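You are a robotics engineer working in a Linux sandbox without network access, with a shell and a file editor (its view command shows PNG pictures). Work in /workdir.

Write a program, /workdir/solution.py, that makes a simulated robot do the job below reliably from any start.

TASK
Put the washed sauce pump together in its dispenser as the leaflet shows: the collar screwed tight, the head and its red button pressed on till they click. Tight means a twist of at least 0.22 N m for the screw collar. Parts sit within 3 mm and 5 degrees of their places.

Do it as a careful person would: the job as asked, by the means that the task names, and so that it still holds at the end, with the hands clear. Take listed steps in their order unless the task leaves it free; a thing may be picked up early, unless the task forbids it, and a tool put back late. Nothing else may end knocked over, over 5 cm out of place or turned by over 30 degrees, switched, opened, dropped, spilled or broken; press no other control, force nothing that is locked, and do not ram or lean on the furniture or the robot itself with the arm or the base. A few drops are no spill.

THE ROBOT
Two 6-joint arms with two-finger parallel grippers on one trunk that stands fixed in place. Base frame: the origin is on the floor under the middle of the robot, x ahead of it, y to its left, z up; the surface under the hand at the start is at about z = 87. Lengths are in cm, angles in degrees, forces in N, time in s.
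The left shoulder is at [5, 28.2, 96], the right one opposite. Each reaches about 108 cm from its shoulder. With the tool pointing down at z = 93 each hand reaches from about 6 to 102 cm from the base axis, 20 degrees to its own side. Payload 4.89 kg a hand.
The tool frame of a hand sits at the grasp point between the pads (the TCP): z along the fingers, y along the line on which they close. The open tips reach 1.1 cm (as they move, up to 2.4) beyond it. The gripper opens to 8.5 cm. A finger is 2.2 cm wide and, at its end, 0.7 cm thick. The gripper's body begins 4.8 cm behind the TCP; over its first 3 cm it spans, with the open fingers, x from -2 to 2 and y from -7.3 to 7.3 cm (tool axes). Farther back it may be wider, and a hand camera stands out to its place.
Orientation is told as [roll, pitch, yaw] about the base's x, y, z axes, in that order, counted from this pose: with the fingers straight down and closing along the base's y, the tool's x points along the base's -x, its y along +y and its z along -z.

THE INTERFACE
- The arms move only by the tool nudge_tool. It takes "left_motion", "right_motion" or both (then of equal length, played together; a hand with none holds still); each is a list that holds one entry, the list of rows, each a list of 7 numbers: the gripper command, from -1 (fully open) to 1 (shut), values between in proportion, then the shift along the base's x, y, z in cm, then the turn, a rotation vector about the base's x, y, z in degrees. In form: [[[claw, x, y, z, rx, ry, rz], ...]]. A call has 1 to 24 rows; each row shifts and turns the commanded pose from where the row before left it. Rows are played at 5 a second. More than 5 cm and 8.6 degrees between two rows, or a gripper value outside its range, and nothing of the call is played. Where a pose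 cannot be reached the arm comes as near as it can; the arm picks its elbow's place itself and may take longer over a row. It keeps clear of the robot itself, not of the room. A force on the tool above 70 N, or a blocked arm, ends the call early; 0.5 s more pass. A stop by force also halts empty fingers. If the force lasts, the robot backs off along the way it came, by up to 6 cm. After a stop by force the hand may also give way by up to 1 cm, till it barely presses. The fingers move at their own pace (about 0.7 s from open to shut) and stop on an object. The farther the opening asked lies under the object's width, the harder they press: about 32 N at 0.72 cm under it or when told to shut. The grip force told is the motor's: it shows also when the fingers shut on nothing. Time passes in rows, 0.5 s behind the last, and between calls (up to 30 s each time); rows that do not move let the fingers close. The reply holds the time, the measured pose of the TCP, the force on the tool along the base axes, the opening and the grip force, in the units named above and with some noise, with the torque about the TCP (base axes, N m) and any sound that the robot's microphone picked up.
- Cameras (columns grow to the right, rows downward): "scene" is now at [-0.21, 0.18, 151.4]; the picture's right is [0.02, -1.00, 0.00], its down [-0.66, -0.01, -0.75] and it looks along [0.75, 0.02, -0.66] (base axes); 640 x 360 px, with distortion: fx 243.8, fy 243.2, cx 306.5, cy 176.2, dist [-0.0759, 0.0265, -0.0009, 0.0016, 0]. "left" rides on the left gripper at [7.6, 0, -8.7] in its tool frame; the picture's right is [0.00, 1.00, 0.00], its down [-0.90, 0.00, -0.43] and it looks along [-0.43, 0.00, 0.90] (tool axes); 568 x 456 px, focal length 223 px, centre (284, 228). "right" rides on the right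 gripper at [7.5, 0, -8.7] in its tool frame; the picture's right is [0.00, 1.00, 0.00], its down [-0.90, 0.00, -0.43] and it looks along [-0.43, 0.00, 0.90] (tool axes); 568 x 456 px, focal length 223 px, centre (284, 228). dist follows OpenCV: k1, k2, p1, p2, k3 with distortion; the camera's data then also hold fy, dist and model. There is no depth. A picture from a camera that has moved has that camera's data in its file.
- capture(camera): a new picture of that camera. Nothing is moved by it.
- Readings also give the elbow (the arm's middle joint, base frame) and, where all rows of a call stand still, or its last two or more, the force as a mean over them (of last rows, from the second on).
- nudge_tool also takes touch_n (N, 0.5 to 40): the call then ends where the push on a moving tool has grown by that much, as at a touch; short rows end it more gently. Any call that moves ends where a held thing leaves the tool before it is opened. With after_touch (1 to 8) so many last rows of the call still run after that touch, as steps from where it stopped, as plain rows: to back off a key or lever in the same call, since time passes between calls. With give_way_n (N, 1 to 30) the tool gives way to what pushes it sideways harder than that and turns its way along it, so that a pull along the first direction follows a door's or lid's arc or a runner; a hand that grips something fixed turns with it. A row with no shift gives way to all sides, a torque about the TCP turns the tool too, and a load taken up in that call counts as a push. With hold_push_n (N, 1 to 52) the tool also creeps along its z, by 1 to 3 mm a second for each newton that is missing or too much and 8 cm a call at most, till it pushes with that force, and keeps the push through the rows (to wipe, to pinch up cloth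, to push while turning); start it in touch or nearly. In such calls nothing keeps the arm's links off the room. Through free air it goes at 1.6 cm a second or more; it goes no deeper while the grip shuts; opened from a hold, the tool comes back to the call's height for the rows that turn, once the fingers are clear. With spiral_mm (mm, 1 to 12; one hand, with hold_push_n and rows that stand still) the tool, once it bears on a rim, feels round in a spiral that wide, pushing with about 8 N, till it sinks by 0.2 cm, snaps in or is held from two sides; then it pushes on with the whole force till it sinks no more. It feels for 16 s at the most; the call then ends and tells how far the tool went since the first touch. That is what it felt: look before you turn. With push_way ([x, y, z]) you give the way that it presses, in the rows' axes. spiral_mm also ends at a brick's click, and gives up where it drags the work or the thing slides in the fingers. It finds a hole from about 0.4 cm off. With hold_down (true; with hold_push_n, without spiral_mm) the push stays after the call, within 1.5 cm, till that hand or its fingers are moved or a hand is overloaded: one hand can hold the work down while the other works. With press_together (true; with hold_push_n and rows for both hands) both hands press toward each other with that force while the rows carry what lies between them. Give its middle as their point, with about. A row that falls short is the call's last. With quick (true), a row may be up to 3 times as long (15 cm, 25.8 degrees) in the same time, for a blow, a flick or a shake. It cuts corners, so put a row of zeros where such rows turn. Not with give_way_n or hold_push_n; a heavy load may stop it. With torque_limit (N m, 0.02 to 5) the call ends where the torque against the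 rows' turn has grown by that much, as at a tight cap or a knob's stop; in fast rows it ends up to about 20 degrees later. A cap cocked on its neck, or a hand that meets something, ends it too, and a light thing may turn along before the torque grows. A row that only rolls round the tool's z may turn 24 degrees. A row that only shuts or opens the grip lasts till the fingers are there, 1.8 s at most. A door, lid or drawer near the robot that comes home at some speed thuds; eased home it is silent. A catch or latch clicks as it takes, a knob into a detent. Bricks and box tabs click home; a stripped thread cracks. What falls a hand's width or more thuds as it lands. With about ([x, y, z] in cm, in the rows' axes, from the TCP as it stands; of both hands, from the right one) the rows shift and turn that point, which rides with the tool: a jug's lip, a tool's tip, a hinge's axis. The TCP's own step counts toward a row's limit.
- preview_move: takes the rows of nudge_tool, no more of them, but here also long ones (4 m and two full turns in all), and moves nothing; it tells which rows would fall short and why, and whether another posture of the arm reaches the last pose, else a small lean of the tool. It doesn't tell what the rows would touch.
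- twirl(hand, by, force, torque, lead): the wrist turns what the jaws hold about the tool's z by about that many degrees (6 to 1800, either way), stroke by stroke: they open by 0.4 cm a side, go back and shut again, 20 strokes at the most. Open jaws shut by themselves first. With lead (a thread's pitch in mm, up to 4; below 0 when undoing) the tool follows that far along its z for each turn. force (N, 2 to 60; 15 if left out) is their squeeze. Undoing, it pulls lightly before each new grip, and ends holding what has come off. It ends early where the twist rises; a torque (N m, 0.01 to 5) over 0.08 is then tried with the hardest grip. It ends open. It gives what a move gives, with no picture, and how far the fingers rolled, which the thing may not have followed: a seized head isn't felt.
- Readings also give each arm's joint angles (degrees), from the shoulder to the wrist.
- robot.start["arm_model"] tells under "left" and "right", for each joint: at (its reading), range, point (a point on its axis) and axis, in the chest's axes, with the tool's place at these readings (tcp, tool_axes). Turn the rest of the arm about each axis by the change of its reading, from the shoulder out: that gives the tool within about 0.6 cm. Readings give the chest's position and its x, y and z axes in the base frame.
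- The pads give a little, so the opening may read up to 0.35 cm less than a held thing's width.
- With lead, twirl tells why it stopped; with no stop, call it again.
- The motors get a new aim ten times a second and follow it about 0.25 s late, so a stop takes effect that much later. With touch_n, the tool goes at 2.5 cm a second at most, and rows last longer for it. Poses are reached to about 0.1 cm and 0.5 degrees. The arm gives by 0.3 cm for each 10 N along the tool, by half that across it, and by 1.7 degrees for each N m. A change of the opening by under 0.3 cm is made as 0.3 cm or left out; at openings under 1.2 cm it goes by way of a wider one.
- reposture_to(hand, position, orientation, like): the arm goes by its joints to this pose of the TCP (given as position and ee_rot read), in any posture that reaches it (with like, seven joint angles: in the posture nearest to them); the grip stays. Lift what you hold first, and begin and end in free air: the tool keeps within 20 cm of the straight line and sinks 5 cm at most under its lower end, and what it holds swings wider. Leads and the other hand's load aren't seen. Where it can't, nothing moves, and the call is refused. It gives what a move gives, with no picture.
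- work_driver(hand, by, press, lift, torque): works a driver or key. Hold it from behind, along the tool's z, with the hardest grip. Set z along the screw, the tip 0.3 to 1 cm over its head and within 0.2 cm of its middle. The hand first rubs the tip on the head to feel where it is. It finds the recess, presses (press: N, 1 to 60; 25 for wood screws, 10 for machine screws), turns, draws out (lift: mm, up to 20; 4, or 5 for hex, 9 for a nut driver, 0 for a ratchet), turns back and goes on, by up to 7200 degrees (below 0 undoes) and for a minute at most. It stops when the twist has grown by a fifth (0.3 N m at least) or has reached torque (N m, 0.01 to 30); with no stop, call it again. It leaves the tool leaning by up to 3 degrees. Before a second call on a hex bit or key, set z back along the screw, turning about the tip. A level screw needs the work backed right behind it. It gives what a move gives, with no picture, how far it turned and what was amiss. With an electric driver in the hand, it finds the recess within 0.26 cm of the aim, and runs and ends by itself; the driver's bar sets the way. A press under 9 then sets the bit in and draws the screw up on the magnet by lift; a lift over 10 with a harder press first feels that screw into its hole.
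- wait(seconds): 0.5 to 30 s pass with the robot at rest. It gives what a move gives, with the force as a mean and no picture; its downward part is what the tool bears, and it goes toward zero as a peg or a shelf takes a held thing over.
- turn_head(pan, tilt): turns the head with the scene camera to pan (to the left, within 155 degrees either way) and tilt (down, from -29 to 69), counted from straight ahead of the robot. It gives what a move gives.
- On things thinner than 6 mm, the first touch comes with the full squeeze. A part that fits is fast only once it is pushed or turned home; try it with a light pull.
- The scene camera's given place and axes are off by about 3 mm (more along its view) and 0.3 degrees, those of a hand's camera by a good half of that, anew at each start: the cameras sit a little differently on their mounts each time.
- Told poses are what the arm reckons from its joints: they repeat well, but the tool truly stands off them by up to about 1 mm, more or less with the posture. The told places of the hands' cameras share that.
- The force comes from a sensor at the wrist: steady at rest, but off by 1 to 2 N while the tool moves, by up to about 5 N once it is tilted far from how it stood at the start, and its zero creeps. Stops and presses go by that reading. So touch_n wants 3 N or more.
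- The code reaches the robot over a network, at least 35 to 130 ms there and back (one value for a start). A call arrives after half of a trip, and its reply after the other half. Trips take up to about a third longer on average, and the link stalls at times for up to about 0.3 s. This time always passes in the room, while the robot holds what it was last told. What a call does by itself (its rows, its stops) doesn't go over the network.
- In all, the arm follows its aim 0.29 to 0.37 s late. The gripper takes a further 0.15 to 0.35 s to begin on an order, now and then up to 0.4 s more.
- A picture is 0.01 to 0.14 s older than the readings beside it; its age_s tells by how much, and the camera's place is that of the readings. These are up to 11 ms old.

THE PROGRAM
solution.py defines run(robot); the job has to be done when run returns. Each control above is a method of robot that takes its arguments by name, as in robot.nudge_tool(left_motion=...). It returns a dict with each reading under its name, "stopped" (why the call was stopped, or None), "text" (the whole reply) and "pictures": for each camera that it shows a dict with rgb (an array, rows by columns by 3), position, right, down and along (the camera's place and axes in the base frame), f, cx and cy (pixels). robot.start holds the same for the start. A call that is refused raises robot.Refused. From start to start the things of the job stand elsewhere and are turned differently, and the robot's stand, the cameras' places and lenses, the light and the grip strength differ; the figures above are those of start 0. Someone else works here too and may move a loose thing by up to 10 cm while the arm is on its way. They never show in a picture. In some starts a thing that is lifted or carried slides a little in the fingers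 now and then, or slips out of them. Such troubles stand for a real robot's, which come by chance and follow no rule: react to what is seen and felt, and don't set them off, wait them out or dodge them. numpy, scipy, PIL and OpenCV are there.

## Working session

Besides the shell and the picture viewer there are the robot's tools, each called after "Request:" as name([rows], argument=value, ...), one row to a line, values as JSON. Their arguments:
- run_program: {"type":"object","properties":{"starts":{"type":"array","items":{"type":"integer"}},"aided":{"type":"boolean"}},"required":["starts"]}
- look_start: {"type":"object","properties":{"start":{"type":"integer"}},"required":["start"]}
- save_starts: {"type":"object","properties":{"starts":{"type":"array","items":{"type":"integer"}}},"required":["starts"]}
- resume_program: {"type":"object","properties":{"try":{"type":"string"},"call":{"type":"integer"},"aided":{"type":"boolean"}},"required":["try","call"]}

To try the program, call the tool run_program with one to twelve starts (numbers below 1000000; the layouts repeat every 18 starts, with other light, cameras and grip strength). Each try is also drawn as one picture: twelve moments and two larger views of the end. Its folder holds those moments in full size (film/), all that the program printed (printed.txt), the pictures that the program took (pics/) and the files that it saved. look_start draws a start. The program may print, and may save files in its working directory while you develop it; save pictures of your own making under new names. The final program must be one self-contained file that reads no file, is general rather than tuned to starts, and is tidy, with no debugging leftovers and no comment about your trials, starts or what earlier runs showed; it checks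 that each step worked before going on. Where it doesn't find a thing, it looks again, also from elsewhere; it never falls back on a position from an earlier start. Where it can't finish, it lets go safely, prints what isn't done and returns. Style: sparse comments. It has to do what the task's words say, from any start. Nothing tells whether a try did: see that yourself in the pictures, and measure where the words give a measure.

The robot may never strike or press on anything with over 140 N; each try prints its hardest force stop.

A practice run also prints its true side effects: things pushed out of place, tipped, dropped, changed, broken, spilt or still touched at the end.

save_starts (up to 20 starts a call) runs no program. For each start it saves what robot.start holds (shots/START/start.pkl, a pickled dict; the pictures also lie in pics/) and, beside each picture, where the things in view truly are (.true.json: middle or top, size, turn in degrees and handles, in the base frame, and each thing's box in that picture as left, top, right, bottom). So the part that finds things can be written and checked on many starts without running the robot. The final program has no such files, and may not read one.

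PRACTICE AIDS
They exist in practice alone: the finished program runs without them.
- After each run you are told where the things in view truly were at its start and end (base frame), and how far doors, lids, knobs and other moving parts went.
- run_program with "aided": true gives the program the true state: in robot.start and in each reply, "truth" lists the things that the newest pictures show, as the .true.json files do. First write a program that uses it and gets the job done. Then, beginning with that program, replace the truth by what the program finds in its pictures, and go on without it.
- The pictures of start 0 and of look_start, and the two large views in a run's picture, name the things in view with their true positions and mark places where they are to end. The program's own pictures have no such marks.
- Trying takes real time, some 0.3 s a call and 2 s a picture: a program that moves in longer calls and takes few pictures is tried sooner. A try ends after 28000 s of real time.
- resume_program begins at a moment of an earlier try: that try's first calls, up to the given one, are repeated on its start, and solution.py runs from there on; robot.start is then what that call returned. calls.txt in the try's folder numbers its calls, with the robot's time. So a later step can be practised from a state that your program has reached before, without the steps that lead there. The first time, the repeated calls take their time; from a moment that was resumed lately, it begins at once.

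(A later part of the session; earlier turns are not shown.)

```bash
cd /workdir; sed -n 1,290p src/g_job.py
```

```text
# ---------------------------------------------------------------- the job

@dataclass(frozen=True)
class Seat:
    """How a part goes on; heights are those of its bottom over the dispenser's foot. The seats are in the leaflet's order."""
    height: float  # where it is let go
    entry: float  # where it first meets the pump
    fall: float  # how far above its height the fingers may have to let it go
    leeway: float  # how far above its height it may come to a stop and still be on its way home
    pushes: tuple = (4,)  # tried in turn where it stops short


SEATS = {'gasket': Seat(10.8, 11.2, 0.3, 0.25),
         'barrel': Seat(3.2, 11.6, 3.0, 1.2, pushes=(4, 10, 14, 14)),
         'ball': Seat(12.75, 13.0, 0.7, 0.4),
         'spring': Seat(10.0, 13.0, 1.6, 1.2),
         'plunger': Seat(10.0, 13.0, 0.1, 1.2),
         'bush': Seat(12.2, 19.4, 0.5, 0.45),
         'collar': Seat(10.85, 15.3, 0.5, 0.5),
         'ring': Seat(14.45, 19.4, 1.5, 1.2),
         'head': Seat(18.15, 19.4, 0.1, 1.15),
         'button': Seat(20.55, 21.25, 0.1, 0.45)}
COLLAR_TRAVEL = 0.9
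TIGHT = 0.3  # N m
HOVER = 2.5
PECKS = np.concatenate([[0 * Z], 0.22 * heading(np.array([0, 180, 60, 240, 120, 300])), 0.45 * heading(np.arange(20, 360, 45))])


def over(part, height):
    """The two poses of the tool on an upright part's axis in which the jaws close across the part's x."""
    return Pose(part.pose.p, turn(Z, bearing(part.pose.x))) @ SPINS[::12] @ Pose(height * Z, DOWN)


class Job:
    def __init__(self, robot):
        self.robot = robot
        self.hands = [Hand(robot, 'left'), Hand(robot, 'right')]
        self.scene = Scene()
        self.parked = set()
        self.witness = None  # the hand whose camera last measured the pump
        self.grip = None  # how the carried part is held
        self.spout = None
        self.pressed = set()  # the parts that have clicked or had the full push
        self.troubled = False
        self.tried = []  # where the fingers have reached for a part

    # -- getting about

    def look(self, hand):
        return View(self.robot.capture(camera=hand.side)['pictures'][hand.side], hand)

    def travel(self, hand, pose):
        stopped = hand.follow(hand.route(pose, self.scene.things()), rest=1)
        if stopped or norm(hand.pose.p - pose.p) > 1:
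            raise Trouble(stopped or 'the arm fell short')

    def park(self, hand):
        if hand not in self.parked:
            self.travel(hand, hand.rolled(np.array([38.0, hand.sign * 48, COUNTER + 33]), -Z, 0))
            self.parked.add(hand)

    def go(self, hand, pose):
        self.park(self.hands[hand is self.hands[0]])
        self.parked.discard(hand)
        self.travel(hand, pose)

    def first_free(self, hand, poses):
        """The first of some poses that the arm reaches with room to spare, or None."""
        poses = Pose.row(poses)
        good = np.flatnonzero((hand.slack(poses) > 0.5) & (hand.gaps(poses, self.scene.things()) > 2))
        return poses[good[0]] if len(good) else None

    def circle(self, hand, station, rolls=(-115, 0, 115)):
        """Pictures from round a place of the TCP, or from as near to it as the arm gets."""
        offsets = np.array(sorted(itertools.product(range(-15, 7, 3), range(-12, 13, 3), (0, 3, 6)), key=norm))
        views = []
        if not hand.load:
            hand.opening = OPEN
        for roll in sorted(rolls, reverse=bool(hand.roll(hand.pose) > 0)):
            pose = self.first_free(hand, [hand.rolled(station + offset, -Z, roll) for offset in offsets])
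            if pose:
                self.go(hand, pose)
                views.append(self.look(hand))
        return views

    def nearest_hand(self, point):
        return max(self.hands, key=lambda hand: min(hand.slack(hand.rolled(point, -Z, 0)), 6) + 0.1 * hand.sign * point[1])

    # -- finding things

    def find_board(self):
        views = [View(self.robot.start['pictures'][hand.side], hand) for hand in self.hands]
        for x in (48, 38, 58):
            if self.scene.find_board(views):
                return
            for hand in self.hands:
                hand.slide(hand.rolled(np.array([x, hand.sign * 18, COUNTER + 33]), turn(Y, -12) @ -Z, 0), 12, rest=1)
            views = [self.look(hand) for hand in self.hands]
        raise Trouble('the parts board is not to be seen')

    def survey(self, ahead):
        """Pictures from both hands of a broad strip of the work place, and that strip's middle."""
        views = []
        for hand in sorted(self.hands, key=lambda hand: hand in self.parked):
            for aside in (27, 8):
                views += self.circle(hand, self.scene.board.pose @ [ahead, hand.sign * aside, 23])
        return views, self.scene.board.pose @ [ahead - 1.5, 0, 0]

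    def track(self, name, hand=None):
        """Measures a loose part from near by; tells whether it is there."""
        part = self.scene.loose[name]
        station = np.array([*part.middle[:2], max(part.top + 6, part.middle[2] + 10)])
        return self.scene.track(name, self.circle(hand or self.nearest_hand(station), station))

    def search(self, name):
        """Looks for a part round where it was last, then all over the counter."""
        scene = self.scene
        if name in scene.clues:
            station = np.array([*scene.clues[name][:2], COUNTER + 24])
            if scene.search(name, self.circle(self.nearest_hand(station), station), station, (14, 14)) and self.track(name):
                return
        for ahead in (3, -12, -27):
            if scene.search(name, *self.survey(ahead)) and self.track(name):
                return
        scene.misses.clear()
        raise Trouble('it is not to be seen')

    def inspect(self, hand):
        """Looks at the pump from all round."""
        top = max(part.top for part in self.scene.pump())
        views = self.circle(hand, np.array([*self.scene.dispenser.pose.p[:2], max(top + 5, COUNTER + 21)]))
        self.scene.track_dispenser(views)
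        self.witness = hand
        return views

    def look_down_bore(self, hand):
        tools = [hand.rolled(self.scene.dispenser.pose.p + 18 * Z, -Z, roll) for roll in range(-135, 136, 15)]
        tools = [tool.shifted(-7.6 * tool.x) for tool in tools]
        pose = self.first_free(hand, sorted(tools, key=lambda tool: abs(hand.roll(tool) - hand.roll(hand.pose))))
        if not pose:
            raise Trouble('the camera does not get over the bore')
        self.go(hand, pose)
        return self.look(hand)

    def find_label(self):
        """Which way the dispenser's label faces, from pictures that show each of its ends from the front."""
        hand, views = self.witness, []
        for asides in ((-65, -22, 22, 65), (110, 45, 0, -45, -110)):
            for aside in asides:
                side = Pose(self.scene.dispenser.pose.p, turn(Z, bearing(self.scene.board.pose.x) + aside))
                stations = [side @ Pose([-out, 0, up], DOWN) for up in (15, 18, 21, 24) for out in (13, 15, 11)]
                pose = self.first_free(hand, stations)
                if pose:
                    hand.opening = OPEN
                    self.go(hand, pose)
                    views.append(self.look(hand))
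            label = self.scene.label_bearing(views)
            if label is not None:
                return label
        raise Trouble("the dispenser's label is not to be seen")

    # -- planning

    def seat(self, name):
        return Pose(self.scene.dispenser.pose.p + SEATS[name].height * Z, turn(Z, self.spout if name == 'head' else 0))

    def onto_pump(self, name, things):
        seat = SEATS[name]
        goals = self.seat(name) @ (SPINS[:1] if name == 'head' else SPINS)
        lifts = np.arange(0, seat.fall + 0.01, 0.05)

        def destination(hand, grip, hold, limit):
            widths = grip.width, grip.width + RELEASE
            if (180 - hold.tilt) / 30 >= limit:
                return np.inf, None
            tools = (goals[0] @ hold).shifted(lifts[:, None] * Z)
            tight = np.flatnonzero(np.minimum(*[hand.room(tools, self.scene.pump(), width)[0] for width in widths]) < 0.075)
            if len(tight) and tight[-1] == len(lifts) - 1:
                return np.inf, None
            lift = lifts[tight[-1] + 1] if len(tight) else 0
            ends = goals.shifted(lift * Z)
            costs = strain(hand, ends @ hold, widths, things, (seat.entry + HOVER - seat.height - lift) * Z, limit)
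            return costs.min() + 0.3 * lift + (180 - hold.tilt) / 150, ends[costs.argmin()]
        return destination

    def onto_counter(self, name, things, upright):
        """A free spot in front of the board, with the part standing or lying on its side."""
        shape, spot = SHAPES[name], self.scene.free_spot(name)

        def destination(hand, grip, hold, limit):
            R = np.eye(3) if upright else max((turn(hold.y, side) for side in (90, -90)), key=lambda R: -(R @ hold.z)[2])
            if angle_between(R @ hold.z, -Z) / 30 >= min(limit, 2.1):
                return np.inf, None
            rest = Pose(-R @ shape.middle * [1, 1, 0] - (shape.skin @ R.T)[:, 2].min() * Z, R)
            for lift in (0, 0.3):
                ends = Pose(spot + lift * Z) @ SPINS @ rest
                tools = ends @ hold
                costs = strain(hand, tools, (grip.width, grip.width + RELEASE), things, -STANDOFF * tools.z, limit)
                if np.isfinite(costs.min()):
                    break
            return costs.min() + 2 * lift, ends[costs.argmin()]
        return destination

    def plan(self, name, first=None):
        """The best grasp that brings the part onto the pump; failing that, one that brings it where it is easier to take."""
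        part = self.scene.loose[name]
        things = self.scene.things(part)
        twins = [part]
        if name in TWO_ENDED and part.pose.tilt > 25:
            twins.append(Thing(part.shape, part.pose.turned(turn(part.pose.x, 180), part.middle)))
        first = first or self.nearest_hand(part.middle + 5 * Z)
        for final, destination in ((True, self.onto_pump(name, things)), (False, self.onto_counter(name, things, True)),
                                   (False, self.onto_counter(name, things, False))):
            best, limit = None, 7.5
            for hand, twin in itertools.product(sorted(self.hands, key=lambda hand: hand is not first), twins):
                change = 0.5 * (hand is not first and best is not None)
                plan = plan_grasp(hand, name, twin, things, destination, limit - change, self.tried)
                if plan:
                    best, limit, plan.final, self.scene.loose[name] = plan, plan.cost, final, twin
            if best:
                return best
        return None

    # -- handling

    def close_in(self, name):
        """Measures a part from near by and brings the open fingers over it."""
        scene = self.scene
        if name not in scene.loose:
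            self.search(name)
        plan = self.plan(name)
        hand = plan.hand if plan else self.nearest_hand(scene.loose[name].middle + 5 * Z)
        if hand is not self.witness:
            self.inspect(hand)
        if not self.track(name, hand):
            raise Trouble('it is no longer where it was seen')
        plan = self.plan(name, hand)
        if not plan:
            raise Trouble('no grasp reaches it')
        hand, part = plan.hand, scene.loose[name]
        hand.opening = plan.opening
        self.tried.append(part.pose @ plan.hold)
        self.go(hand, self.tried[-1].backed(STANDOFF))
        views = [self.look(hand)]
        if match(part, views, scene.screens(part)) < 0.4 * enough(name) and filled(part, views) < 0.2:
            scene.lose(name, part.middle)
            raise Trouble('it is no longer where it was seen')
        return plan

    def pick_up(self, name, plan):
        hand, grip, part = plan.hand, plan.grip, self.scene.loose[name]
        tool = part.pose @ plan.hold
        if grip.offset:
            stopped = hand.slide(tool.backed(0.7), 2, touch_n=4) or hand.slide(tool.backed(-0.12), 0.3, touch_n=3)
        else:
            stopped = hand.slide(tool, 1.5, touch_n=4)
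        if stopped and norm(hand.pose.p - tool.p) > 0.3:
            raise Trouble('the fingers met something on the way down')
        hand.grip(grip.width - grip.squeeze)
        if not hand.holding or abs(hand.width - grip.width + 0.1) > 0.4:
            self.scene.misses.append(part.middle)
            raise Trouble('the fingers did not close on it')
        load = Thing(part.shape, hand.pose.inverse() @ part.pose)
        load.pose = load.pose.shifted((plan.hold.local(part.shape.middle) - load.middle) * Y)
        if name == 'ball':
            load.pose = load.pose.turned(DOWN @ load.pose.R.T, load.middle)
        hand.load, self.grip = load, grip
        self.scene.lose(name, part.middle)
        if hand.slide(hand.pose.shifted(4 * Z), 4):
            raise Trouble('it does not lift')

    def see_load(self, hand, name):
        """Measures how the part sits in the fingers, where it may have slid."""
        view, fits = self.look(hand), []
        for shift in (0 * Z, -0.45 * Z, -0.9 * Z, 0.35 * view.camera.y, -0.35 * view.camera.y):
            part = Thing(hand.load.shape, hand.carried.pose.shifted(shift))
            spread = (0.15, 0.03, 0.25, 0.3, 3, 2) if fits else (0.08, 0.03, 0.08, 0.3, 1.5, 2)
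            refine([part], [spread], [view], axes=hand.pose.R)
            fits.append((match(part, [view]) - (0.04 if fits else 0), part))
        score, part = max(fits, key=lambda fit: fit[0])
        if score > 0.6 * enough(name):
            hand.load.pose = hand.pose.inverse() @ part.pose
        return view

    def let_go(self, hand):
        hand.load = None
        hand.grip(hand.width + RELEASE)
        hand.slide(hand.pose.backed(STANDOFF))
```

```bash
cd /workdir; sed -n 290,560p src/g_job.py
```

```text
        hand.slide(hand.pose.backed(STANDOFF))

    def set_down(self, hand, name):
        for upright in (True, False):
            cost, goal = self.onto_counter(name, self.scene.things(), upright)(hand, self.grip, hand.load.pose.inverse(), 9)
            if np.isfinite(cost):
                break
        else:
            part = hand.carried
            goal = self.scene.rested(part.shape, part.pose.shifted(self.scene.free_spot(name) - part.middle))
        self.go(hand, (goal @ hand.load.pose.inverse()).shifted(4 * Z))
        self.see_load(hand, name)
        hand.slide((goal @ hand.load.pose.inverse()).shifted(-0.2 * Z), 1, touch_n=3)
        self.scene.loose[name] = hand.carried
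        self.scene.clues.pop(name, None)
        self.let_go(hand)

    def line_up(self, hand, name):
        """Brings the held part over the pump; returns where it enters and where it is to be let go."""
        scene = self.scene
        for _ in range(2):
            destination = self.onto_pump(name, scene.things())
            for spare in (0, 0.1, 0.2, 0.3):
                cost, goal = destination(hand, self.grip, hand.load.pose.inverse().backed(spare), 9)
                if np.isfinite(cost):
                    break
            else:
                raise Trouble('it sits badly in the fingers')
            entry = Pose(scene.dispenser.pose.p + SEATS[name].entry * Z, goal.R)
            if name == 'bush':
                entry = entry.shifted((scene.fitted['plunger'].pose @ [0, 0, 9.4] - entry.p) * [1, 1, 0])
            top = max(part.top for part in scene.pump())
            self.go(hand, entry.shifted((HOVER + max(top - entry.p[2], 0)) * Z) @ hand.load.pose.inverse())
            view = self.see_load(hand, name)
            if match(scene.dispenser, [view], [*scene.fitted.values(), hand.carried]) > 0.12:
                return entry, goal
            self.inspect(hand)
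        raise Trouble('the dispenser is not where it was seen')

    def put_on(self, hand, name):
        """Lowers the held part to its seat on the pump; where it catches on a rim, it is tried a little to each side."""
        for _ in range(2):
            entry, goal = self.line_up(hand, name)
            hold, depth = hand.load.pose.inverse(), entry.p[2] - goal.p[2]
            hand.slide(entry.shifted(max(0.6, -depth) * Z) @ hold, 3, rest=1)
            hand.slide(entry.shifted(max(0.5, -depth) * Z) @ hold, 1)
            if name == 'ball':
                return goal
            way = [(entry.shifted(-0.8 * Z), 0.5), (goal.shifted(0.6 * Z), 1.5)] if depth > 1.5 else []
            for aside, next_aside in zip(PECKS, np.roll(PECKS, -1, 0)):
                for push in SEATS[name].pushes:
                    for pose, speed in [*way, (goal.shifted(-0.2 * Z), 0.4)]:
                        if pose.p[2] < hand.carried.pose.p[2] and hand.slide(pose.shifted(aside) @ hold, speed, touch_n=push):
                            break
                    if hand.carried.pose.p[2] < goal.p[2] + SEATS[name].leeway:
                        return goal
                hand.follow([hand.pose.shifted(0.5 * Z + share * (next_aside - aside)) for share in (0, 0, 1)], rest=1)
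            hand.slide(hand.pose.shifted((entry.p[2] + HOVER - hand.carried.pose.p[2]) * Z), 3)
        raise Trouble('it does not go on')

    def press_held(self, hand, goal):
        """Pushes the held part on till it clicks or would slide in the fingers."""
        end, clicks = (goal @ hand.load.pose.inverse()).p[2], hand.clicks
        for _ in range(14):
            hand.play([(0, 0, -0.1, 0, 0, 0)] * 2)
            if hand.clicks > clicks or hand.force[2] > 34 or hand.pose.p[2] < end - 0.1:
                break
        hand.play([(0, 0, max(hand.force[2] - 2, 0) / 90, 0, 0, 0)] * 3)

    # -- checking

    def sits(self, name, height=0.0, above=0.3):
        """Whether the part is seen at a height over its seat. If it is seen askew on the pump, it counts as loose."""
        scene = self.scene
        if name in ('ball', 'spring'):
            return scene.bore_holds(name, self.look_down_bore(self.witness))
        part = scene.fitted[name] = Thing(SHAPES[name], self.seat(name).shifted(height * Z))
        views = self.inspect(self.witness)
        del scene.fitted[name]
        seat, others, fits = self.seat(name).shifted(height * Z), scene.screens(), []
        for lift in np.arange(0, above + 0.3, 0.5):
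            found = Thing(part.shape, seat.shifted(lift * Z))
            refine([found], [FREE], views, others)
            if name == 'head':
                find_spout(found, views, others)
            fits.append((match(found, views, others), found))
        score, found = max(fits, key=lambda fit: fit[0])
        if score < 0.7 * enough(name):
            return False
        off = found.pose.p - seat.p
        if -0.3 < off[2] < above and norm(off[:2]) < 0.4 and found.pose.tilt < 5:
            scene.fitted[name] = found
            return True
        scene.loose[name] = found
        scene.clues.pop(name, None)
        return False

    def still_sits(self, name, **where):
        """Whether a fitted part is seen in its seat; it stays counted as fitted."""
        part = self.scene.fitted[name]
        seated = self.sits(name, **where)
        if not seated:
            self.scene.fitted[name] = self.scene.loose.pop(name, part)
        return seated

    # -- the steps; each is repeated till it tells that its work is done

    def locate(self, _):
        scene = self.scene
        self.find_board()
        views, middle = self.survey(3)
        scene.find_fixtures(views)
        scene.calibrate(views, self.hands)
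        for name in SPOTS:
            scene.search(name, views, middle)
        scene.calibrate(views, self.hands)
        return True

    def fit(self, name):
        scene = self.scene
        if name == 'head' and self.spout is None:
            self.spout = self.find_label() + 90
        at_pump = name in scene.clues and norm((scene.clues[name] - scene.dispenser.pose.p)[:2]) < 4
        if at_pump and self.sits(name, above=SEATS[name].leeway if name in ('head', 'button') else 0.3):
            return True
        plan = self.close_in(name)
        hand = plan.hand
        self.pick_up(name, plan)
        if not plan.final:
            self.set_down(hand, name)
            return False
        clicks = hand.clicks
        goal = self.put_on(hand, name)
        if name in ('head', 'button'):
            self.press_held(hand, goal)
        if hand.clicks > clicks:
            self.pressed.add(name)
        scene.lose(name, goal.p)
        self.let_go(hand)
        return False

    def press(self, name):
        """Presses with the finger tips, astride the head's stud or on the button's crown."""
        hand, part = self.witness, self.scene.fitted[name]
        if name in self.pressed and part.pose.p[2] < self.seat(name).p[2] + 0.25:
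            return True
        hand.opening, top = {'head': (1.35, 2.42), 'button': (0.0, 1.4)}[name]
        tools = over(part, top + tip_reach(hand.opening) + 1.5)
        self.go(hand, tools[np.argmin(np.abs(hand.roll(tools)))])
        hand.slide(hand.pose.shifted(-1.8 * Z), 0.8, touch_n=4)
        hand.play([STILL] * 8, hold_push_n=34)
        self.pressed.add(name)
        hand.slide(hand.pose.backed(STANDOFF))
        if not self.still_sits(name):
            raise Trouble('it is not seen pressed home')
        return False

    def aim(self, name):
        """Turns the head on its stem till the spout points to the right of the label."""
        hand, head, grip = self.witness, self.scene.fitted[name], GRIPS[name][0]
        off = wrap(self.spout - bearing(head.pose.x))
        if abs(off) < 2.5:
            return True
        tools = over(head, 1.0 + tip_reach(grip.width))
        tool = tools[np.argmin(np.abs(hand.roll(tools) + off / 2))]
        hand.opening = grip.width + 2
        self.go(hand, tool.backed(STANDOFF))
        hand.slide(tool, 2, touch_n=4)
        hand.grip(grip.width - 0.5)
        hand.slide(hand.pose.turned(turn(Z, off), hand.pose.p), rest=1)
        self.let_go(hand)
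        self.still_sits(name)
        return False

    def check(self, name):
        if not self.still_sits(name):
            raise Trouble('it is not seen in its seat')
        self.spout = self.find_label() + 90
        return self.aim(name)

    def screw(self, name):
        """Turns the collar on in strokes till the twist rises, then tightens it in small steps.

        The push on it keeps the dispenser from turning along."""
        hand, grip = self.witness, GRIPS[name][0]

        def take(roll):
            station = hand.rolled(self.seat(name).p + (3.3 - COLLAR_TRAVEL + tip_reach(grip.width)) * Z, -Z, roll)
            if hand.holding:
                hand.grip(grip.width + 1.2)
                hand.play([(0, 0, 0, 0, 0, (roll - hand.roll(hand.pose)) / 10)] * 10)
                hand.slide(station)
            else:
                hand.opening = grip.width + 1.2
                self.go(hand, station.backed(5))
                hand.slide(station, 2.5, touch_n=6)
            hand.grip(0)
            if abs(hand.width - grip.width) > 0.4:
                raise Trouble('the fingers did not close on it')
        twist = 0.0
        for _ in range(10):
            take(130)
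            rest = hand.torque[2]
            if hand.play([(0, 0, 0, 0, 0, -8)] * 24, torque_limit=0.12, hold_push_n=10):
                for _ in range(20):
                    hand.play([(0, 0, 0, 0, 0, -1.5), STILL, STILL], hold_push_n=10)
                    twist = hand.torque[2] - rest
                    if twist > TIGHT + 0.06:
                        break
            if twist > TIGHT:
                break
        self.let_go(hand)
        if self.still_sits(name, height=-COLLAR_TRAVEL):
            return twist > TIGHT
        if twist > TIGHT:  # tight but not down: it is cocked, and has to come off its thread again
            for _ in range(2):
                take(-62)
                hand.play([STILL] * 3 + [(0, 0, 0, 0, 0, 8)] * 21, hold_push_n=10)
            self.let_go(hand)
        raise Trouble('it is not seen screwed down')

    def withdraw(self, _):
        for hand in self.hands:
            self.park(hand)
        return True

    def recover(self, name):
        """Frees the hands after a trouble; a part that is still held is set down."""
        for hand in self.hands:
            if hand.load and hand.holding:
                hand.slide(hand.pose.shifted(4 * Z), 2, touch_n=4)
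                self.set_down(hand, name)
            elif hand not in self.parked:
                if hand.load:
                    self.scene.lose(name, hand.pose.p)
                self.let_go(hand)

    def insist(self, step, name):
        """Repeats a step till it is done, or till the same trouble has stopped it too often."""
        troubles = []
        for _ in range(16):
            try:
                if self.troubled:
                    self.recover(name)
                self.troubled = False
                if step(name):
                    return True
            except (Trouble, self.robot.Refused) as trouble:
                print(f'{name}: {trouble}')
                self.troubled = True
                troubles.append(str(trouble))
                if troubles.count(troubles[-1]) > 4:
                    break
        return False

    def run(self):
        after = {'collar': [self.screw], 'head': [self.press, self.aim], 'button': [self.press]}
        steps = [(step, name) for name in SEATS for step in (self.fit, *after.get(name, []))]
        steps = [(self.locate, 'parts'), *steps, (self.check, 'head')]
        while steps and self.insist(*steps[0]):
            del steps[0]
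        if not self.insist(self.withdraw, steps[0][1] if steps else 'hands'):
            steps.append((self.withdraw, 'hands'))
        print('Not done: ' + ', '.join(f'{step.__name__} the {name}' for step, name in steps) if steps else 'Done.')


def run(robot):
    Job(robot).run()
```

```bash
cd /workdir; grep -n -i "open(\|pickle\|json\|truth\|imwrite\|debug\|import " solution.py; wc solution.py; cp solution.py v/solution_clean_ctx8a.py
```

```text
2:import functools
3:import itertools
4:from dataclasses import dataclass
6:import cv2
7:import numpy as np
8:from scipy import ndimage
9:from scipy.spatial.transform import Rotation
 1622  9504 80368 solution.py
```

Request:
run_program(starts=[255,256,257,258,259,260,261,262,263,264,265,266], aided=false)

```text
start 255: the program ran to its end; ended at 971 s after 412 calls; force stops 0; side effects: none; picture: runs/037_start255/film.png
truly, at the start (base frame, cm): neck gasket middle [56.5, 15.5, 88.7], turned -90.0 degrees; pump barrel middle [64.1, 12.4, 92.7], turned -35.0 degrees; valve ball middle [48.4, 28.1, 88.6], turned 116.0 degrees; return spring middle [61.2, 23.6, 90.0], turned 113.0 degrees; pump plunger middle [65.0, -14.5, 92.5], turned -90.0 degrees; guide bush middle [73.4, -17.5, 87.9], turned 66.0 degrees; portion ring middle [68.4, -33.7, 87.6], turned -86.0 degrees; screw collar middle [56.6, -12.0, 90.1], turned 116.0 degrees; pump head middle [57.8, -22.3, 89.3], turned 89.0 degrees; push button middle [50.5, 9.5, 88.5], turned -90.0 degrees; sanitiser spray trigger middle [76.8, -33.7, 109.5], turned to -0.0 degrees (shut 0.0, open 20.0); sanitiser spray middle [80.0, -35.5, 100.5], turned -30.0 degrees; sauce dispenser middle [56.0, -0.5, 93.4], turned -90.0 degrees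; dish cloth middle [61.0, -54.5, 87.1], its own corners [[49.1, -42.7, 87.4], [49.1, -66.4, 87.2], [73.0, -66.4, 87.1], [73.0, -42.6, 87.3]], 100% lying open; sauce pump parts board middle [59.0, -0.5, 88.6], turned -90.0 degrees
truly, at the end (base frame, cm): pump plunger middle [56.0, -0.4, 102.5], turned -70.0 degrees; portion ring middle [56.1, -0.4, 102.9], turned -83.0 degrees; screw collar middle [56.1, -0.4, 100.0], turned 68.0 degrees; pump head middle [56.0, -3.1, 107.5], turned -90.0 degrees; push button middle [56.0, -0.4, 109.0], turned -86.0 degrees; dish cloth middle [61.0, -54.5, 87.1], its own corners [[49.1, -42.7, 87.4], [49.1, -66.4, 87.2], [73.0, -66.4, 87.1], [73.0, -42.6, 87.3]], 100% lying open; dinner plate middle [61.0, 60.5, 88.2], turned -180.0 degrees; sanitiser spray trigger middle [76.8, -33.7, 109.5], turned to -0.0 degrees (shut 0.0, open 20.0)
truly, parts that move: sanitiser spray trigger turns from 0 (shut) to 20 (open) degrees: -0 at the start, -0 to -0 on the way, -0 at the end
head: it slipped out of the fingers
Done.

start 256: the program ran to its end; ended at 895 s after 387 calls; force stops 0; side effects: none; picture: runs/037_start256/film.png
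truly, at the start (base frame, cm): neck gasket middle [56.5, 15.5, 88.7], turned -90.0 degrees; pump barrel middle [65.0, 15.5, 92.7], turned -90.0 degrees; valve ball middle [61.8, 23.4, 88.6], turned 89.0 degrees; return spring middle [69.1, 23.7, 90.0], turned 104.0 degrees; pump plunger middle [65.0, -14.5, 92.5], turned -90.0 degrees; guide bush middle [67.5, 0.9, 88.7], turned -171.0 degrees; portion ring middle [61.8, -33.6, 87.6], turned -119.0 degrees; screw collar middle [70.0, -8.8, 90.1], turned 12.0 degrees; pump head middle [52.5, -20.7, 89.3], turned -40.0 degrees; push button middle [46.4, -4.6, 88.3], turned 179.0 degrees; sanitiser spray trigger middle [76.8, -33.7, 109.5], turned to -0.0 degrees (shut 0.0, open 20.0); sauce dispenser middle [56.0, -0.5, 93.4], turned -90.0 degrees; sanitiser spray middle [80.0, -35.5, 100.5], turned -30.0 degrees; sauce pump parts board middle [59.0, -0.5, 88.6], turned -90.0 degrees; dish cloth middle [61.0, -54.5, 87.1], its own corners [[49.1, -42.7, 87.4], [49.1, -66.4, 87.2], [72.9, -66.4, 87.1], [72.9, -42.6, 87.3]], 100% lying open; steel scourer middle [85.0, -17.5, 89.1]
truly, at the end (base frame, cm): neck gasket middle [55.9, -0.5, 99.0], turned -113.0 degrees; pump barrel middle [56.0, -0.4, 95.9], turned -112.0 degrees; pump plunger middle [56.0, -0.4, 102.5], turned -67.0 degrees; guide bush middle [56.0, -0.4, 100.9], turned -176.0 degrees; portion ring middle [56.0, -0.4, 102.9], turned -88.0 degrees; screw collar middle [56.0, -0.5, 100.0], turned 20.0 degrees; pump head middle [56.0, -3.1, 107.5], turned -89.0 degrees; push button middle [56.0, -0.4, 109.0], turned 177.0 degrees; dish cloth middle [61.0, -54.5, 87.1], its own corners [[49.1, -42.7, 87.4], [49.1, -66.4, 87.2], [72.9, -66.4, 87.1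], [72.9, -42.6, 87.3]], 100% lying open; dinner plate middle [61.0, 60.5, 88.2], turned 180.0 degrees; sanitiser spray trigger middle [76.8, -33.7, 109.5], turned to -0.0 degrees (shut 0.0, open 20.0)
truly, parts that move: sanitiser spray trigger turns from 0 (shut) to 20 (open) degrees: -0 at the start, -0 to -0 on the way, -0 at the end
Done.

start 257: the program ran to its end; ended at 1127 s after 439 calls; force stops 0; side effects: none; picture: runs/037_start257/film.png
truly, at the start (base frame, cm): neck gasket middle [71.5, 5.5, 88.7], turned -90.0 degrees; pump barrel middle [77.7, 2.9, 92.7], turned -99.0 degrees; valve ball middle [63.3, 14.5, 88.6], turned -42.0 degrees; return spring middle [59.7, 5.8, 88.0], turned -90.0 degrees; pump plunger middle [80.0, -24.5, 92.5], turned -90.0 degrees; guide bush middle [89.8, -7.6, 87.9], turned -78.0 degrees; portion ring middle [66.4, -34.9, 88.4], turned -177.0 degrees; screw collar middle [68.4, -28.6, 90.1], turned 82.0 degrees; pump head middle [80.0, -33.7, 89.7], turned -90.0 degrees; push button middle [62.6, -0.9, 88.5], turned -119.0 degrees; sauce dispenser middle [71.0, -10.5, 93.4], turned -90.0 degrees; sauce pump parts board middle [74.0, -10.5, 88.6], turned -90.0 degrees
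truly, at the end (base frame, cm): pump barrel middle [71.0, -10.5, 95.9], turned -116.0 degrees; valve ball middle [71.0, -10.6, 92.2], turned 97.0 degrees; return spring middle [71.0, -10.6, 95.5], turned 106.0 degrees; pump plunger middle [71.0, -10.6, 102.5], turned -83.0 degrees; guide bush middle [71.0, -10.6, 100.9], turned 81.0 degrees; portion ring middle [71.0, -10.5, 102.9], turned -152.0 degrees; screw collar middle [71.0, -10.6, 100.0], turned 89.0 degrees; pump head middle [71.0, -13.2, 107.5], turned -89.0 degrees; push button middle [70.9, -10.6, 109.2], turned -110.0 degrees
truly, parts that move: detergent pump head slides from 0 (shut) to 18 (open) mm: -0 at the start, -0 to -0 on the way, -0 at the end; sanitiser spray trigger turns from 0 (shut) to 20 (open) degrees: -0 at the start, -0 to -0 on the way, -0 at the end
bush: it is no longer where it was seen
Done.

start 258: the program ran to its end; ended at 990 s after 412 calls; force stops 0; side effects: none; picture: runs/037_start258/film.png
truly, at the start (base frame, cm): neck gasket middle [66.5, 20.5, 88.7], turned -90.0 degrees; pump barrel middle [75.0, 20.5, 92.7], turned -90.0 degrees; valve ball middle [81.9, 23.6, 87.8], turned -90.0 degrees; return spring middle [69.2, 29.2, 90.0], turned 93.0 degrees; pump plunger middle [75.0, -9.5, 92.5], turned -90.0 degrees; guide bush middle [82.1, -10.6, 88.3], turned 98.0 degrees; portion ring middle [57.7, -25.2, 88.1], turned 108.0 degrees; screw collar middle [77.0, 9.3, 90.1], turned -97.0 degrees; pump head middle [57.9, -14.0, 89.3], turned 165.0 degrees; push button middle [60.5, 14.5, 88.5], turned -90.0 degrees; sauce dispenser middle [66.0, 4.5, 93.4], turned -90.0 degrees; sauce pump parts board middle [69.0, 4.5, 88.6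], turned -90.0 degrees
truly, at the end (base frame, cm): portion ring middle [65.8, 4.6, 102.9], turned -142.0 degrees; screw collar middle [65.9, 4.5, 100.0], turned -120.0 degrees; pump head middle [65.7, 1.9, 107.5], turned -91.0 degrees; push button middle [65.7, 4.6, 109.0], turned -78.0 degrees
truly, parts that move: sanitiser spray trigger turns from 0 (shut) to 20 (open) degrees: -0 at the start, -0 to -0 on the way, -0 at the end; detergent pump head slides from 0 (shut) to 18 (open) mm: -0 at the start, -0 to -0 on the way, -0 at the end
gasket: the fingers did not close on it
Done.

start 259: the program ran to its end; ended at 877 s after 374 calls; force stops 0; side effects: none; picture: runs/037_start259/film.png
truly, at the start (base frame, cm): neck gasket middle [56.5, 5.5, 88.7], turned -90.0 degrees; pump barrel middle [63.2, 2.8, 92.7], turned 105.0 degrees; valve ball middle [57.4, 16.6, 88.6], turned -31.0 degrees; return spring middle [48.9, 2.5, 90.0], turned -112.0 degrees; pump plunger middle [65.0, -24.5, 92.5], turned -90.0 degrees; guide bush middle [69.5, -5.1, 88.7], turned -18.0 degrees; portion ring middle [71.5, -36.5, 88.2], turned 13.0 degrees; screw collar middle [74.8, -29.2, 89.3], turned -168.0 degrees; pump head middle [49.4, -22.7, 89.3], turned 103.0 degrees; push button middle [46.5, -5.2, 88.3], turned 62.0 degrees; sanitiser spray trigger middle [76.8, -43.7, 109.5], turned to -0.0 degrees (shut 0.0, open 20.0); sauce dispenser middle [56.0, -10.5, 93.4], turned -90.0 degrees; sauce pump parts board middle [59.0, -10.5, 88.6], turned -90.0 degrees
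truly, at the end (base frame, cm): pump barrel middle [56.1, -10.5, 95.9], turned 104.0 degrees; valve ball middle [56.1, -10.5, 92.2], turned 8.0 degrees; return spring middle [56.1, -10.6, 95.5], turned -116.0 degrees; pump plunger middle [56.0, -10.5, 102.5], turned -70.0 degrees; guide bush middle [56.0, -10.5, 100.9], turned -9.0 degrees; portion ring middle [56.1, -10.5, 102.9], turned 65.0 degrees; screw collar middle [56.1, -10.5, 100.0], turned -157.0 degrees; pump head middle [56.0, -13.2, 107.5], turned -91.0 degrees; push button middle [56.0, -10.5, 109.0], turned 59.0 degrees; dinner plate middle [61.0, 50.5, 88.2], turned -180.0 degrees; sanitiser spray trigger middle [76.8, -43.7, 109.5], turned to -0.0 degrees (shut 0.0, open 20.0); dish cloth middle [61.0, -64.5, 87.1], its own corners [[49.1, -52.7, 87.4], [49.1, -76.4, 87.2], [73.0, -76.4, 87.1], [73.0, -52.6, 87.3]], 100% lying open
truly, parts that move: sanitiser spray trigger turns from 0 (shut) to 20 (open) degrees: -0 at the start, -0 to -0 on the way, -0 at the end
Done.

start 260: the program ran to its end; ended at 891 s after 377 calls; force stops 0; side effects: none; picture: runs/037_start260/film.png
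truly, at the start (base frame, cm): neck gasket middle [56.5, 15.5, 88.7], turned -90.0 degrees; pump barrel middle [65.8, 8.4, 92.7], turned -79.0 degrees; valve ball middle [69.3, 21.1, 88.6], turned 14.0 degrees; return spring middle [68.7, 13.6, 90.0], turned 174.0 degrees; pump plunger middle [65.0, -14.5, 92.5], turned -90.0 degrees; guide bush middle [70.5, -20.2, 88.7], turned 75.0 degrees; portion ring middle [67.9, -33.7, 87.6], turned -86.0 degrees; screw collar middle [70.4, -9.8, 90.1], turned 86.0 degrees; pump head middle [53.3, -18.0, 89.3], turned -22.0 degrees; push button middle [46.2, -2.1, 88.2], turned 156.0 degrees; sanitiser spray trigger middle [76.8, -33.7, 109.5], turned to -0.0 degrees (shut 0.0, open 20.0); sauce dispenser middle [56.0, -0.5, 93.4], turned -90.0 degrees; sanitiser spray middle [80.0, -35.5, 100.5], turned -30.0 degrees; sauce pump parts board middle [59.0, -0.5, 88.6], turned -90.0 degrees; detergent pump head middle [92.5, -17.5, 134.3], slid to -0.0 (shut 0.0, open 1.8)
truly, at the end (base frame, cm): pump barrel middle [56.0, -0.5, 95.9], turned -94.0 degrees; valve ball middle [56.0, -0.5, 92.2], turned -49.0 degrees; return spring middle [56.1, -0.5, 95.5], turned 154.0 degrees; pump plunger middle [56.1, -0.5, 102.5], turned -68.0 degrees; guide bush middle [56.1, -0.5, 100.9], turned 89.0 degrees; portion ring middle [56.1, -0.5, 102.9], turned -51.0 degrees; screw collar middle [56.1, -0.5, 100.0], turned 86.0 degrees; pump head middle [56.0, -3.2, 107.5], turned -91.0 degrees; push button middle [56.1, -0.5, 109.0], turned 153.0 degrees; dish cloth middle [61.0, -54.5, 87.1], its own corners [[49.1, -42.7, 87.4], [49.1, -66.4, 87.2], [72.9, -66.4, 87.1], [72.9, -42.6, 87.3]], 100% lying open; dinner plate middle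 [61.0, 60.5, 88.2], turned 180.0 degrees; sanitiser spray trigger middle [76.8, -33.7, 109.5], turned to -0.0 degrees (shut 0.0, open 20.0)
truly, parts that move: sanitiser spray trigger turns from 0 (shut) to 20 (open) degrees: -0 at the start, -0 to -0 on the way, -0 at the end; detergent pump head slides from 0 (shut) to 18 (open) mm: -0 at the start, -0 to -0 on the way, -0 at the end
Done.

start 261: the program ran to its end; ended at 925 s after 397 calls; force stops 0; side effects: none; picture: runs/037_start261/film.png
truly, at the start (base frame, cm): neck gasket middle [56.5, 20.5, 88.7], turned -90.0 degrees; pump barrel middle [65.0, 20.5, 92.7], turned -90.0 degrees; valve ball middle [61.0, 29.7, 88.6], turned -9.0 degrees; return spring middle [69.7, 17.8, 90.0], turned 6.0 degrees; pump plunger middle [65.0, -9.5, 92.5], turned -90.0 degrees; guide bush middle [69.8, 2.0, 88.7], turned -91.0 degrees; portion ring middle [62.5, -29.2, 87.6], turned -136.0 degrees; screw collar middle [58.2, -16.1, 90.1], turned -161.0 degrees; pump head middle [47.9, -11.0, 89.3], turned 84.0 degrees; push button middle [48.9, 17.1, 88.5], turned 158.0 degrees; sanitiser spray trigger middle [76.8, -28.7, 109.5], turned to -0.0 degrees (shut 0.0, open 20.0); striped glass cloth middle [86.6, 44.8, 120.9], its own corners [[96.3, 48.2, 118.6], [91.8, 34.4, 119.2], [91.8, 35.2, 121.6], [73.7, 55.9, 122.2]], 25% lying open; sauce dispenser middle [56.0, 4.5, 93.4], turned -90.0 degrees; sauce pump parts board middle [59.0, 4.5, 88.6], turned -90.0 degrees; sauce pump leaflet middle [84.5, 14.7, 100.3], turned -87.0 degrees
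truly, at the end (base frame, cm): portion ring middle [56.0, 4.6, 102.9], turned -103.0 degrees; screw collar middle [56.0, 4.5, 100.0], turned -156.0 degrees; pump head middle [56.0, 1.9, 107.5], turned -89.0 degrees; push button middle [55.9, 4.5, 109.0], turned 142.0 degrees; dish cloth middle [61.0, -49.5, 87.1], its own corners [[49.1, -37.7, 87.4], [49.1, -61.4, 87.2], [72.9, -61.4, 87.1], [72.9, -37.6, 87.3]], 100% lying open; dinner plate middle [61.0, 65.5, 88.2], turned 180.0 degrees; sanitiser spray trigger middle [76.8, -28.7, 109.5], turned to -0.0 degrees (shut 0.0, open 20.0)
truly, parts that move: sanitiser spray trigger turns from 0 (shut) to 20 (open) degrees: -0 at the start, -0 to -0 on the way, -0 at the end; detergent pump head slides from 0 (shut) to 18 (open) mm: -0 at the start, -0 to -0 on the way, -0 at the end
Done.

start 262: the program ran to its end; ended at 890 s after 399 calls; force stops 0; side effects: none; picture: runs/037_start262/film.png
truly, at the start (base frame, cm): neck gasket middle [66.5, 5.5, 88.7], turned -90.0 degrees; pump barrel middle [75.0, 5.5, 92.7], turned -90.0 degrees; valve ball middle [68.2, 11.6, 88.6], turned 104.0 degrees; return spring middle [61.7, 7.6, 90.0], turned 170.0 degrees; pump plunger middle [75.0, -24.5, 92.5], turned -90.0 degrees; guide bush middle [76.7, -2.9, 88.7], turned 59.0 degrees; portion ring middle [66.5, -36.7, 88.4], turned -90.0 degrees; screw collar middle [77.8, -11.1, 90.1], turned -129.0 degrees; pump head middle [79.3, -34.5, 89.3], turned -35.0 degrees; push button middle [60.5, -0.5, 88.5], turned -90.0 degrees; sauce dispenser middle [66.0, -10.5, 93.4], turned -90.0 degrees; sauce pump parts board middle [69.0, -10.5, 88.6], turned -90.0 degrees
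truly, at the end (base frame, cm): pump barrel middle [66.0, -10.5, 95.9], turned -106.0 degrees; valve ball middle [66.0, -10.5, 92.2], turned 104.0 degrees; return spring middle [66.0, -10.5, 95.5], turned 160.0 degrees; pump plunger middle [66.0, -10.5, 102.5], turned -144.0 degrees; guide bush middle [66.0, -10.5, 100.9], turned 3.0 degrees; portion ring middle [66.1, -10.5, 102.9], turned -63.0 degrees; screw collar middle [66.0, -10.5, 100.0], turned 65.0 degrees; pump head middle [66.0, -13.2, 107.5], turned -91.0 degrees; push button middle [66.0, -10.5, 109.0], turned -47.0 degrees
truly, parts that move: sanitiser spray trigger turns from 0 (shut) to 20 (open) degrees: -0 at the start, -0 to -0 on the way, -0 at the end; detergent pump head slides from 0 (shut) to 18 (open) mm: -0 at the start, -0 to -0 on the way, -0 at the end
collar: it is no longer where it was seen
Done.

start 263: the program ran to its end; ended at 950 s after 411 calls; force stops 0; side effects: none; picture: runs/037_start263/film.png
truly, at the start (base frame, cm): neck gasket middle [61.5, 15.5, 88.7], turned -90.0 degrees; pump barrel middle [68.3, 12.5, 92.7], turned -32.0 degrees; valve ball middle [59.7, 30.7, 87.8], turned -53.0 degrees; return spring middle [55.8, 17.9, 90.0], turned -143.0 degrees; pump plunger middle [70.0, -14.5, 92.5], turned -90.0 degrees; guide bush middle [79.6, -17.1, 87.9], turned 10.0 degrees; portion ring middle [70.6, -34.0, 87.6], turned -32.0 degrees; screw collar middle [61.5, -19.3, 90.1], turned -90.0 degrees; pump head middle [74.9, -23.2, 89.2], turned -4.0 degrees; push button middle [54.1, 8.4, 88.5], turned 14.0 degrees; sauce dispenser middle [61.0, -0.5, 93.4], turned -90.0 degrees; striped glass cloth middle [91.6, 39.8, 120.9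], its own corners [[101.3, 43.2, 118.6], [96.8, 29.4, 119.2], [96.8, 30.2, 121.6], [78.7, 50.9, 122.2]], 25% lying open; sauce pump parts board middle [64.0, -0.5, 88.6], turned -90.0 degrees; sauce pump leaflet middle [91.1, 9.5, 100.3], turned -94.0 degrees; sanitiser spray middle [85.0, -35.5, 100.5], turned -30.0 degrees
truly, at the end (base frame, cm): portion ring middle [61.0, -0.5, 102.9], turned -1.0 degrees; screw collar middle [61.0, -0.5, 100.0], turned -83.0 degrees; pump head middle [60.9, -3.2, 107.5], turned -91.0 degrees; push button middle [60.9, -0.5, 109.0], turned 11.0 degrees; dish cloth middle [66.0, -54.5, 87.1], its own corners [[54.1, -42.7, 87.4], [54.1, -66.4, 87.2], [77.9, -66.4, 87.1], [77.9, -42.6, 87.3]], 100% lying open; dinner plate middle [66.0, 60.5, 88.2], turned 180.0 degrees
truly, parts that move: sanitiser spray trigger turns from 0 (shut) to 20 (open) degrees: -0 at the start, -0 to -0 on the way, -0 at the end; detergent pump head slides from 0 (shut) to 18 (open) mm: -0 at the start, -0 to -0 on the way, -0 at the end
gasket: stopped in row 6 (left hand): the held thing left the tool; the commanded pose is now the measured one
gasket: it slipped out of the fingers
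Done.

start 264: the program ran to its end; ended at 892 s after 381 calls; force stops 0; side effects: none; picture: runs/037_start264/film.png
truly, at the start (base frame, cm): neck gasket middle [56.5, 20.5, 88.7], turned -90.0 degrees; pump barrel middle [65.0, 20.5, 92.7], turned -90.0 degrees; valve ball middle [69.5, 26.0, 88.6], turned -163.0 degrees; return spring middle [62.3, 29.5, 90.0], turned -164.0 degrees; pump plunger middle [65.0, -9.5, 92.5], turned -90.0 degrees; guide bush middle [67.7, -4.5, 88.7], turned 23.0 degrees; portion ring middle [63.3, -29.8, 87.6], turned 45.0 degrees; screw collar middle [72.0, -12.1, 89.9], turned -173.0 degrees; pump head middle [47.1, -10.2, 89.3], turned 126.0 degrees; push button middle [66.7, 14.0, 88.5], turned -132.0 degrees; sauce dispenser middle [56.0, 4.5, 93.4], turned -90.0 degrees; sauce pump parts board middle [59.0, 4.5, 88.6], turned -90.0 degrees; sanitiser spray trigger middle [76.8, -28.7, 109.5], turned to -0.0 degrees (shut 0.0, open 20.0); sauce pump leaflet middle [84.7, 15.1, 100.3], turned -84.0 degrees; striped glass cloth middle [86.6, 44.8, 120.9], its own corners [[96.3, 48.2, 118.6], [91.8, 34.4, 119.2], [91.8, 35.2, 121.6], [73.7, 55.9, 122.2]], 25% lying open
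truly, at the end (base frame, cm): pump plunger middle [56.0, 4.6, 102.5], turned -57.0 degrees; portion ring middle [56.0, 4.5, 102.9], turned 78.0 degrees; screw collar middle [56.0, 4.5, 100.0], turned -153.0 degrees; pump head middle [55.9, 1.9, 107.5], turned -92.0 degrees; push button middle [56.0, 4.6, 109.0], turned -137.0 degrees; dish cloth middle [61.0, -49.5, 87.1], its own corners [[49.1, -37.7, 87.4], [49.1, -61.4, 87.2], [72.9, -61.4, 87.1], [72.9, -37.6, 87.3]], 100% lying open; dinner plate middle [61.0, 65.5, 88.2], turned 180.0 degrees; sanitiser spray trigger middle [76.8, -28.7, 109.5], turned to -0.0 degrees (shut 0.0, open 20.0)
truly, parts that move: sanitiser spray trigger turns from 0 (shut) to 20 (open) degrees: -0 at the start, -0 to -0 on the way, -0 at the end
Done.

start 265: the program ran to its end; ended at 911 s after 389 calls; force stops 0; side effects: none; picture: runs/037_start265/film.png
truly, at the start (base frame, cm): neck gasket middle [66.5, 25.5, 88.7], turned -90.0 degrees; pump barrel middle [75.0, 25.5, 92.7], turned -90.0 degrees; valve ball middle [84.7, 28.3, 87.8], turned 62.0 degrees; return spring middle [79.3, 36.1, 90.0], turned -47.0 degrees; pump plunger middle [75.0, -4.5, 92.5], turned -90.0 degrees; guide bush middle [80.0, -1.6, 88.7], turned -99.0 degrees; portion ring middle [74.6, -28.4, 87.6], turned -16.0 degrees; screw collar middle [66.8, -1.5, 90.1], turned -20.0 degrees; pump head middle [83.4, -12.6, 88.5], turned 75.0 degrees; push button middle [60.5, 19.5, 88.5], turned -90.0 degrees; sanitiser spray trigger middle [86.8, -23.7, 109.5], turned to -0.0 degrees (shut 0.0, open 20.0); sauce dispenser middle [66.0, 9.5, 93.4], turned -90.0 degrees; sauce pump parts board middle [69.0,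 9.5, 88.6], turned -90.0 degrees; dish cloth middle [71.0, -44.5, 87.1], its own corners [[59.1, -32.7, 87.4], [59.1, -56.4, 87.2], [82.9, -56.4, 87.1], [82.9, -32.6, 87.3]], 100% lying open; striped glass cloth middle [96.6, 49.8, 120.9], its own corners [[106.3, 53.2, 118.6], [101.8, 39.4, 119.2], [101.8, 40.2, 121.6], [83.7, 60.9, 122.2]], 25% lying open; sanitiser spray middle [90.0, -25.5, 100.5], turned -30.0 degrees
truly, at the end (base frame, cm): pump plunger middle [66.0, 9.5, 102.5], turned -79.0 degrees; portion ring middle [66.0, 9.5, 102.9], turned 19.0 degrees; screw collar middle [66.0, 9.5, 100.0], turned -75.0 degrees; pump head middle [66.0, 6.8, 107.5], turned -90.0 degrees; push button middle [66.0, 9.5, 109.0], turned -74.0 degrees
truly, parts that move: sanitiser spray trigger turns from 0 (shut) to 20 (open) degrees: -0 at the start, -0 to -0 on the way, -0 at the end; detergent pump head slides from 0 (shut) to 18 (open) mm: -0 at the start, -0 to -0 on the way, -0 at the end
Done.

start 266: the program ran to its end; ended at 932 s after 407 calls; force stops 0; side effects: none; picture: runs/037_start266/film.png
truly, at the start (base frame, cm): neck gasket middle [56.5, 15.5, 88.7], turned -90.0 degrees; pump barrel middle [65.9, 3.1, 92.7], turned 83.0 degrees; valve ball middle [47.4, 19.8, 88.6], turned 163.0 degrees; return spring middle [61.4, 21.6, 90.0], turned -147.0 degrees; pump plunger middle [65.0, -14.5, 92.5], turned -90.0 degrees; guide bush middle [73.9, -7.2, 87.9], turned -15.0 degrees; portion ring middle [62.2, -34.2, 87.6], turned 139.0 degrees; screw collar middle [57.4, -17.7, 90.1], turned -173.0 degrees; pump head middle [75.3, -24.5, 88.8], turned 9.0 degrees; push button middle [53.8, 9.1, 88.5], turned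 44.0 degrees; sanitiser spray trigger middle [76.8, -33.7, 109.5], turned to -0.0 degrees (shut 0.0, open 20.0); sauce dispenser middle [56.0, -0.5, 93.4], turned -90.0 degrees; sanitiser spray middle [80.0, -35.5, 100.5], turned -30.0 degrees; dish cloth middle [61.0, -54.5, 87.1], its own corners [[49.1, -42.7, 87.4], [49.1, -66.4, 87.2], [73.0, -66.4, 87.1], [73.0, -42.6, 87.3]], 100% lying open; sauce pump parts board middle [59.0, -0.5, 88.6], turned -90.0 degrees
truly, at the end (base frame, cm): portion ring middle [56.0, -0.5, 102.9], turned -179.0 degrees; screw collar middle [56.0, -0.5, 100.0], turned -169.0 degrees; pump head middle [56.0, -3.2, 107.5], turned -89.0 degrees; push button middle [56.0, -0.5, 109.0], turned 73.0 degrees; dish cloth middle [61.0, -54.5, 87.1], its own corners [[49.1, -42.7, 87.4], [49.1, -66.4, 87.2], [73.0, -66.4, 87.1], [73.0, -42.6, 87.3]], 100% lying open; dinner plate middle [61.0, 60.5, 88.2], turned -180.0 degrees; sanitiser spray trigger middle [76.8, -33.7, 109.5], turned to -0.0 degrees (shut 0.0, open 20.0)
truly, parts that move: sanitiser spray trigger turns from 0 (shut) to 20 (open) degrees: -0 at the start, -0 to -0 on the way, -0 at the end; detergent pump head slides from 0 (shut) to 18 (open) mm: -0 at the start, -0 to -0 on the way, -0 at the end
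collar: it is no longer where it was seen
Done.
```

```bash
cd /workdir; ls runs/037_start257 runs/037_start257/film; tail -60 runs/037_start257/calls.txt | cut -c1-260; cat runs/037_start257/printed.txt
```

```text
runs/037_start257:
calls.txt
film
film.png
pics
printed.txt
solution.py

runs/037_start257/film:
00_0s.png
01_51s.png
02_97s.png
03_140s.png
04_174s.png
05_251s.png
06_338s.png
07_473s.png
08_592s.png
09_820s.png
10_965s.png
11_1127s.png
380 996.5 s nudge_tool
381 998.3 s nudge_tool
382 1001.9 s nudge_tool
383 1002.0 s capture
384 1006.7 s nudge_tool
385 1006.8 s capture
386 1011.4 s nudge_tool
387 1011.5 s capture
388 1016.2 s nudge_tool
389 1016.3 s capture
390 1020.9 s nudge_tool
391 1021.1 s capture
392 1025.8 s nudge_tool
393 1025.9 s capture
394 1031.0 s nudge_tool
395 1031.1 s capture
396 1035.1 s nudge_tool
397 1037.1 s nudge_tool
398 1038.9 s nudge_tool
399 1044.5 s nudge_tool
400 1045.7 s nudge_tool
401 1045.8 s capture
402 1047.5 s nudge_tool
403 1048.5 s nudge_tool
404 1053.1 s nudge_tool
405 1054.2 s nudge_tool
406 1055.6 s nudge_tool
407 1057.4 s nudge_tool
408 1059.2 s nudge_tool
409 1063.8 s nudge_tool
410 1063.9 s capture
411 1068.5 s nudge_tool
412 1068.6 s capture
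413 1073.3 s nudge_tool
414 1073.4 s capture
415 1078.3 s nudge_tool
416 1081.5 s nudge_tool
417 1083.8 s nudge_tool
418 1085.6 s nudge_tool
419 1090.0 s nudge_tool
420 1090.2 s capture
421 1094.8 s nudge_tool
422 1094.9 s capture
423 1099.5 s nudge_tool
424 1099.6 s capture
425 1101.1 s nudge_tool
426 1101.2 s capture
427 1105.9 s nudge_tool
428 1106.0 s capture
429 1110.6 s nudge_tool
430 1110.7 s capture
431 1114.0 s nudge_tool
432 1114.1 s capture
433 1116.7 s nudge_tool
434 1116.8 s capture
435 1119.6 s nudge_tool
436 1119.7 s capture
437 1122.5 s nudge_tool
438 1122.6 s capture
439 1127.1 s nudge_tool
bush: it is no longer where it was seen
Done.
```

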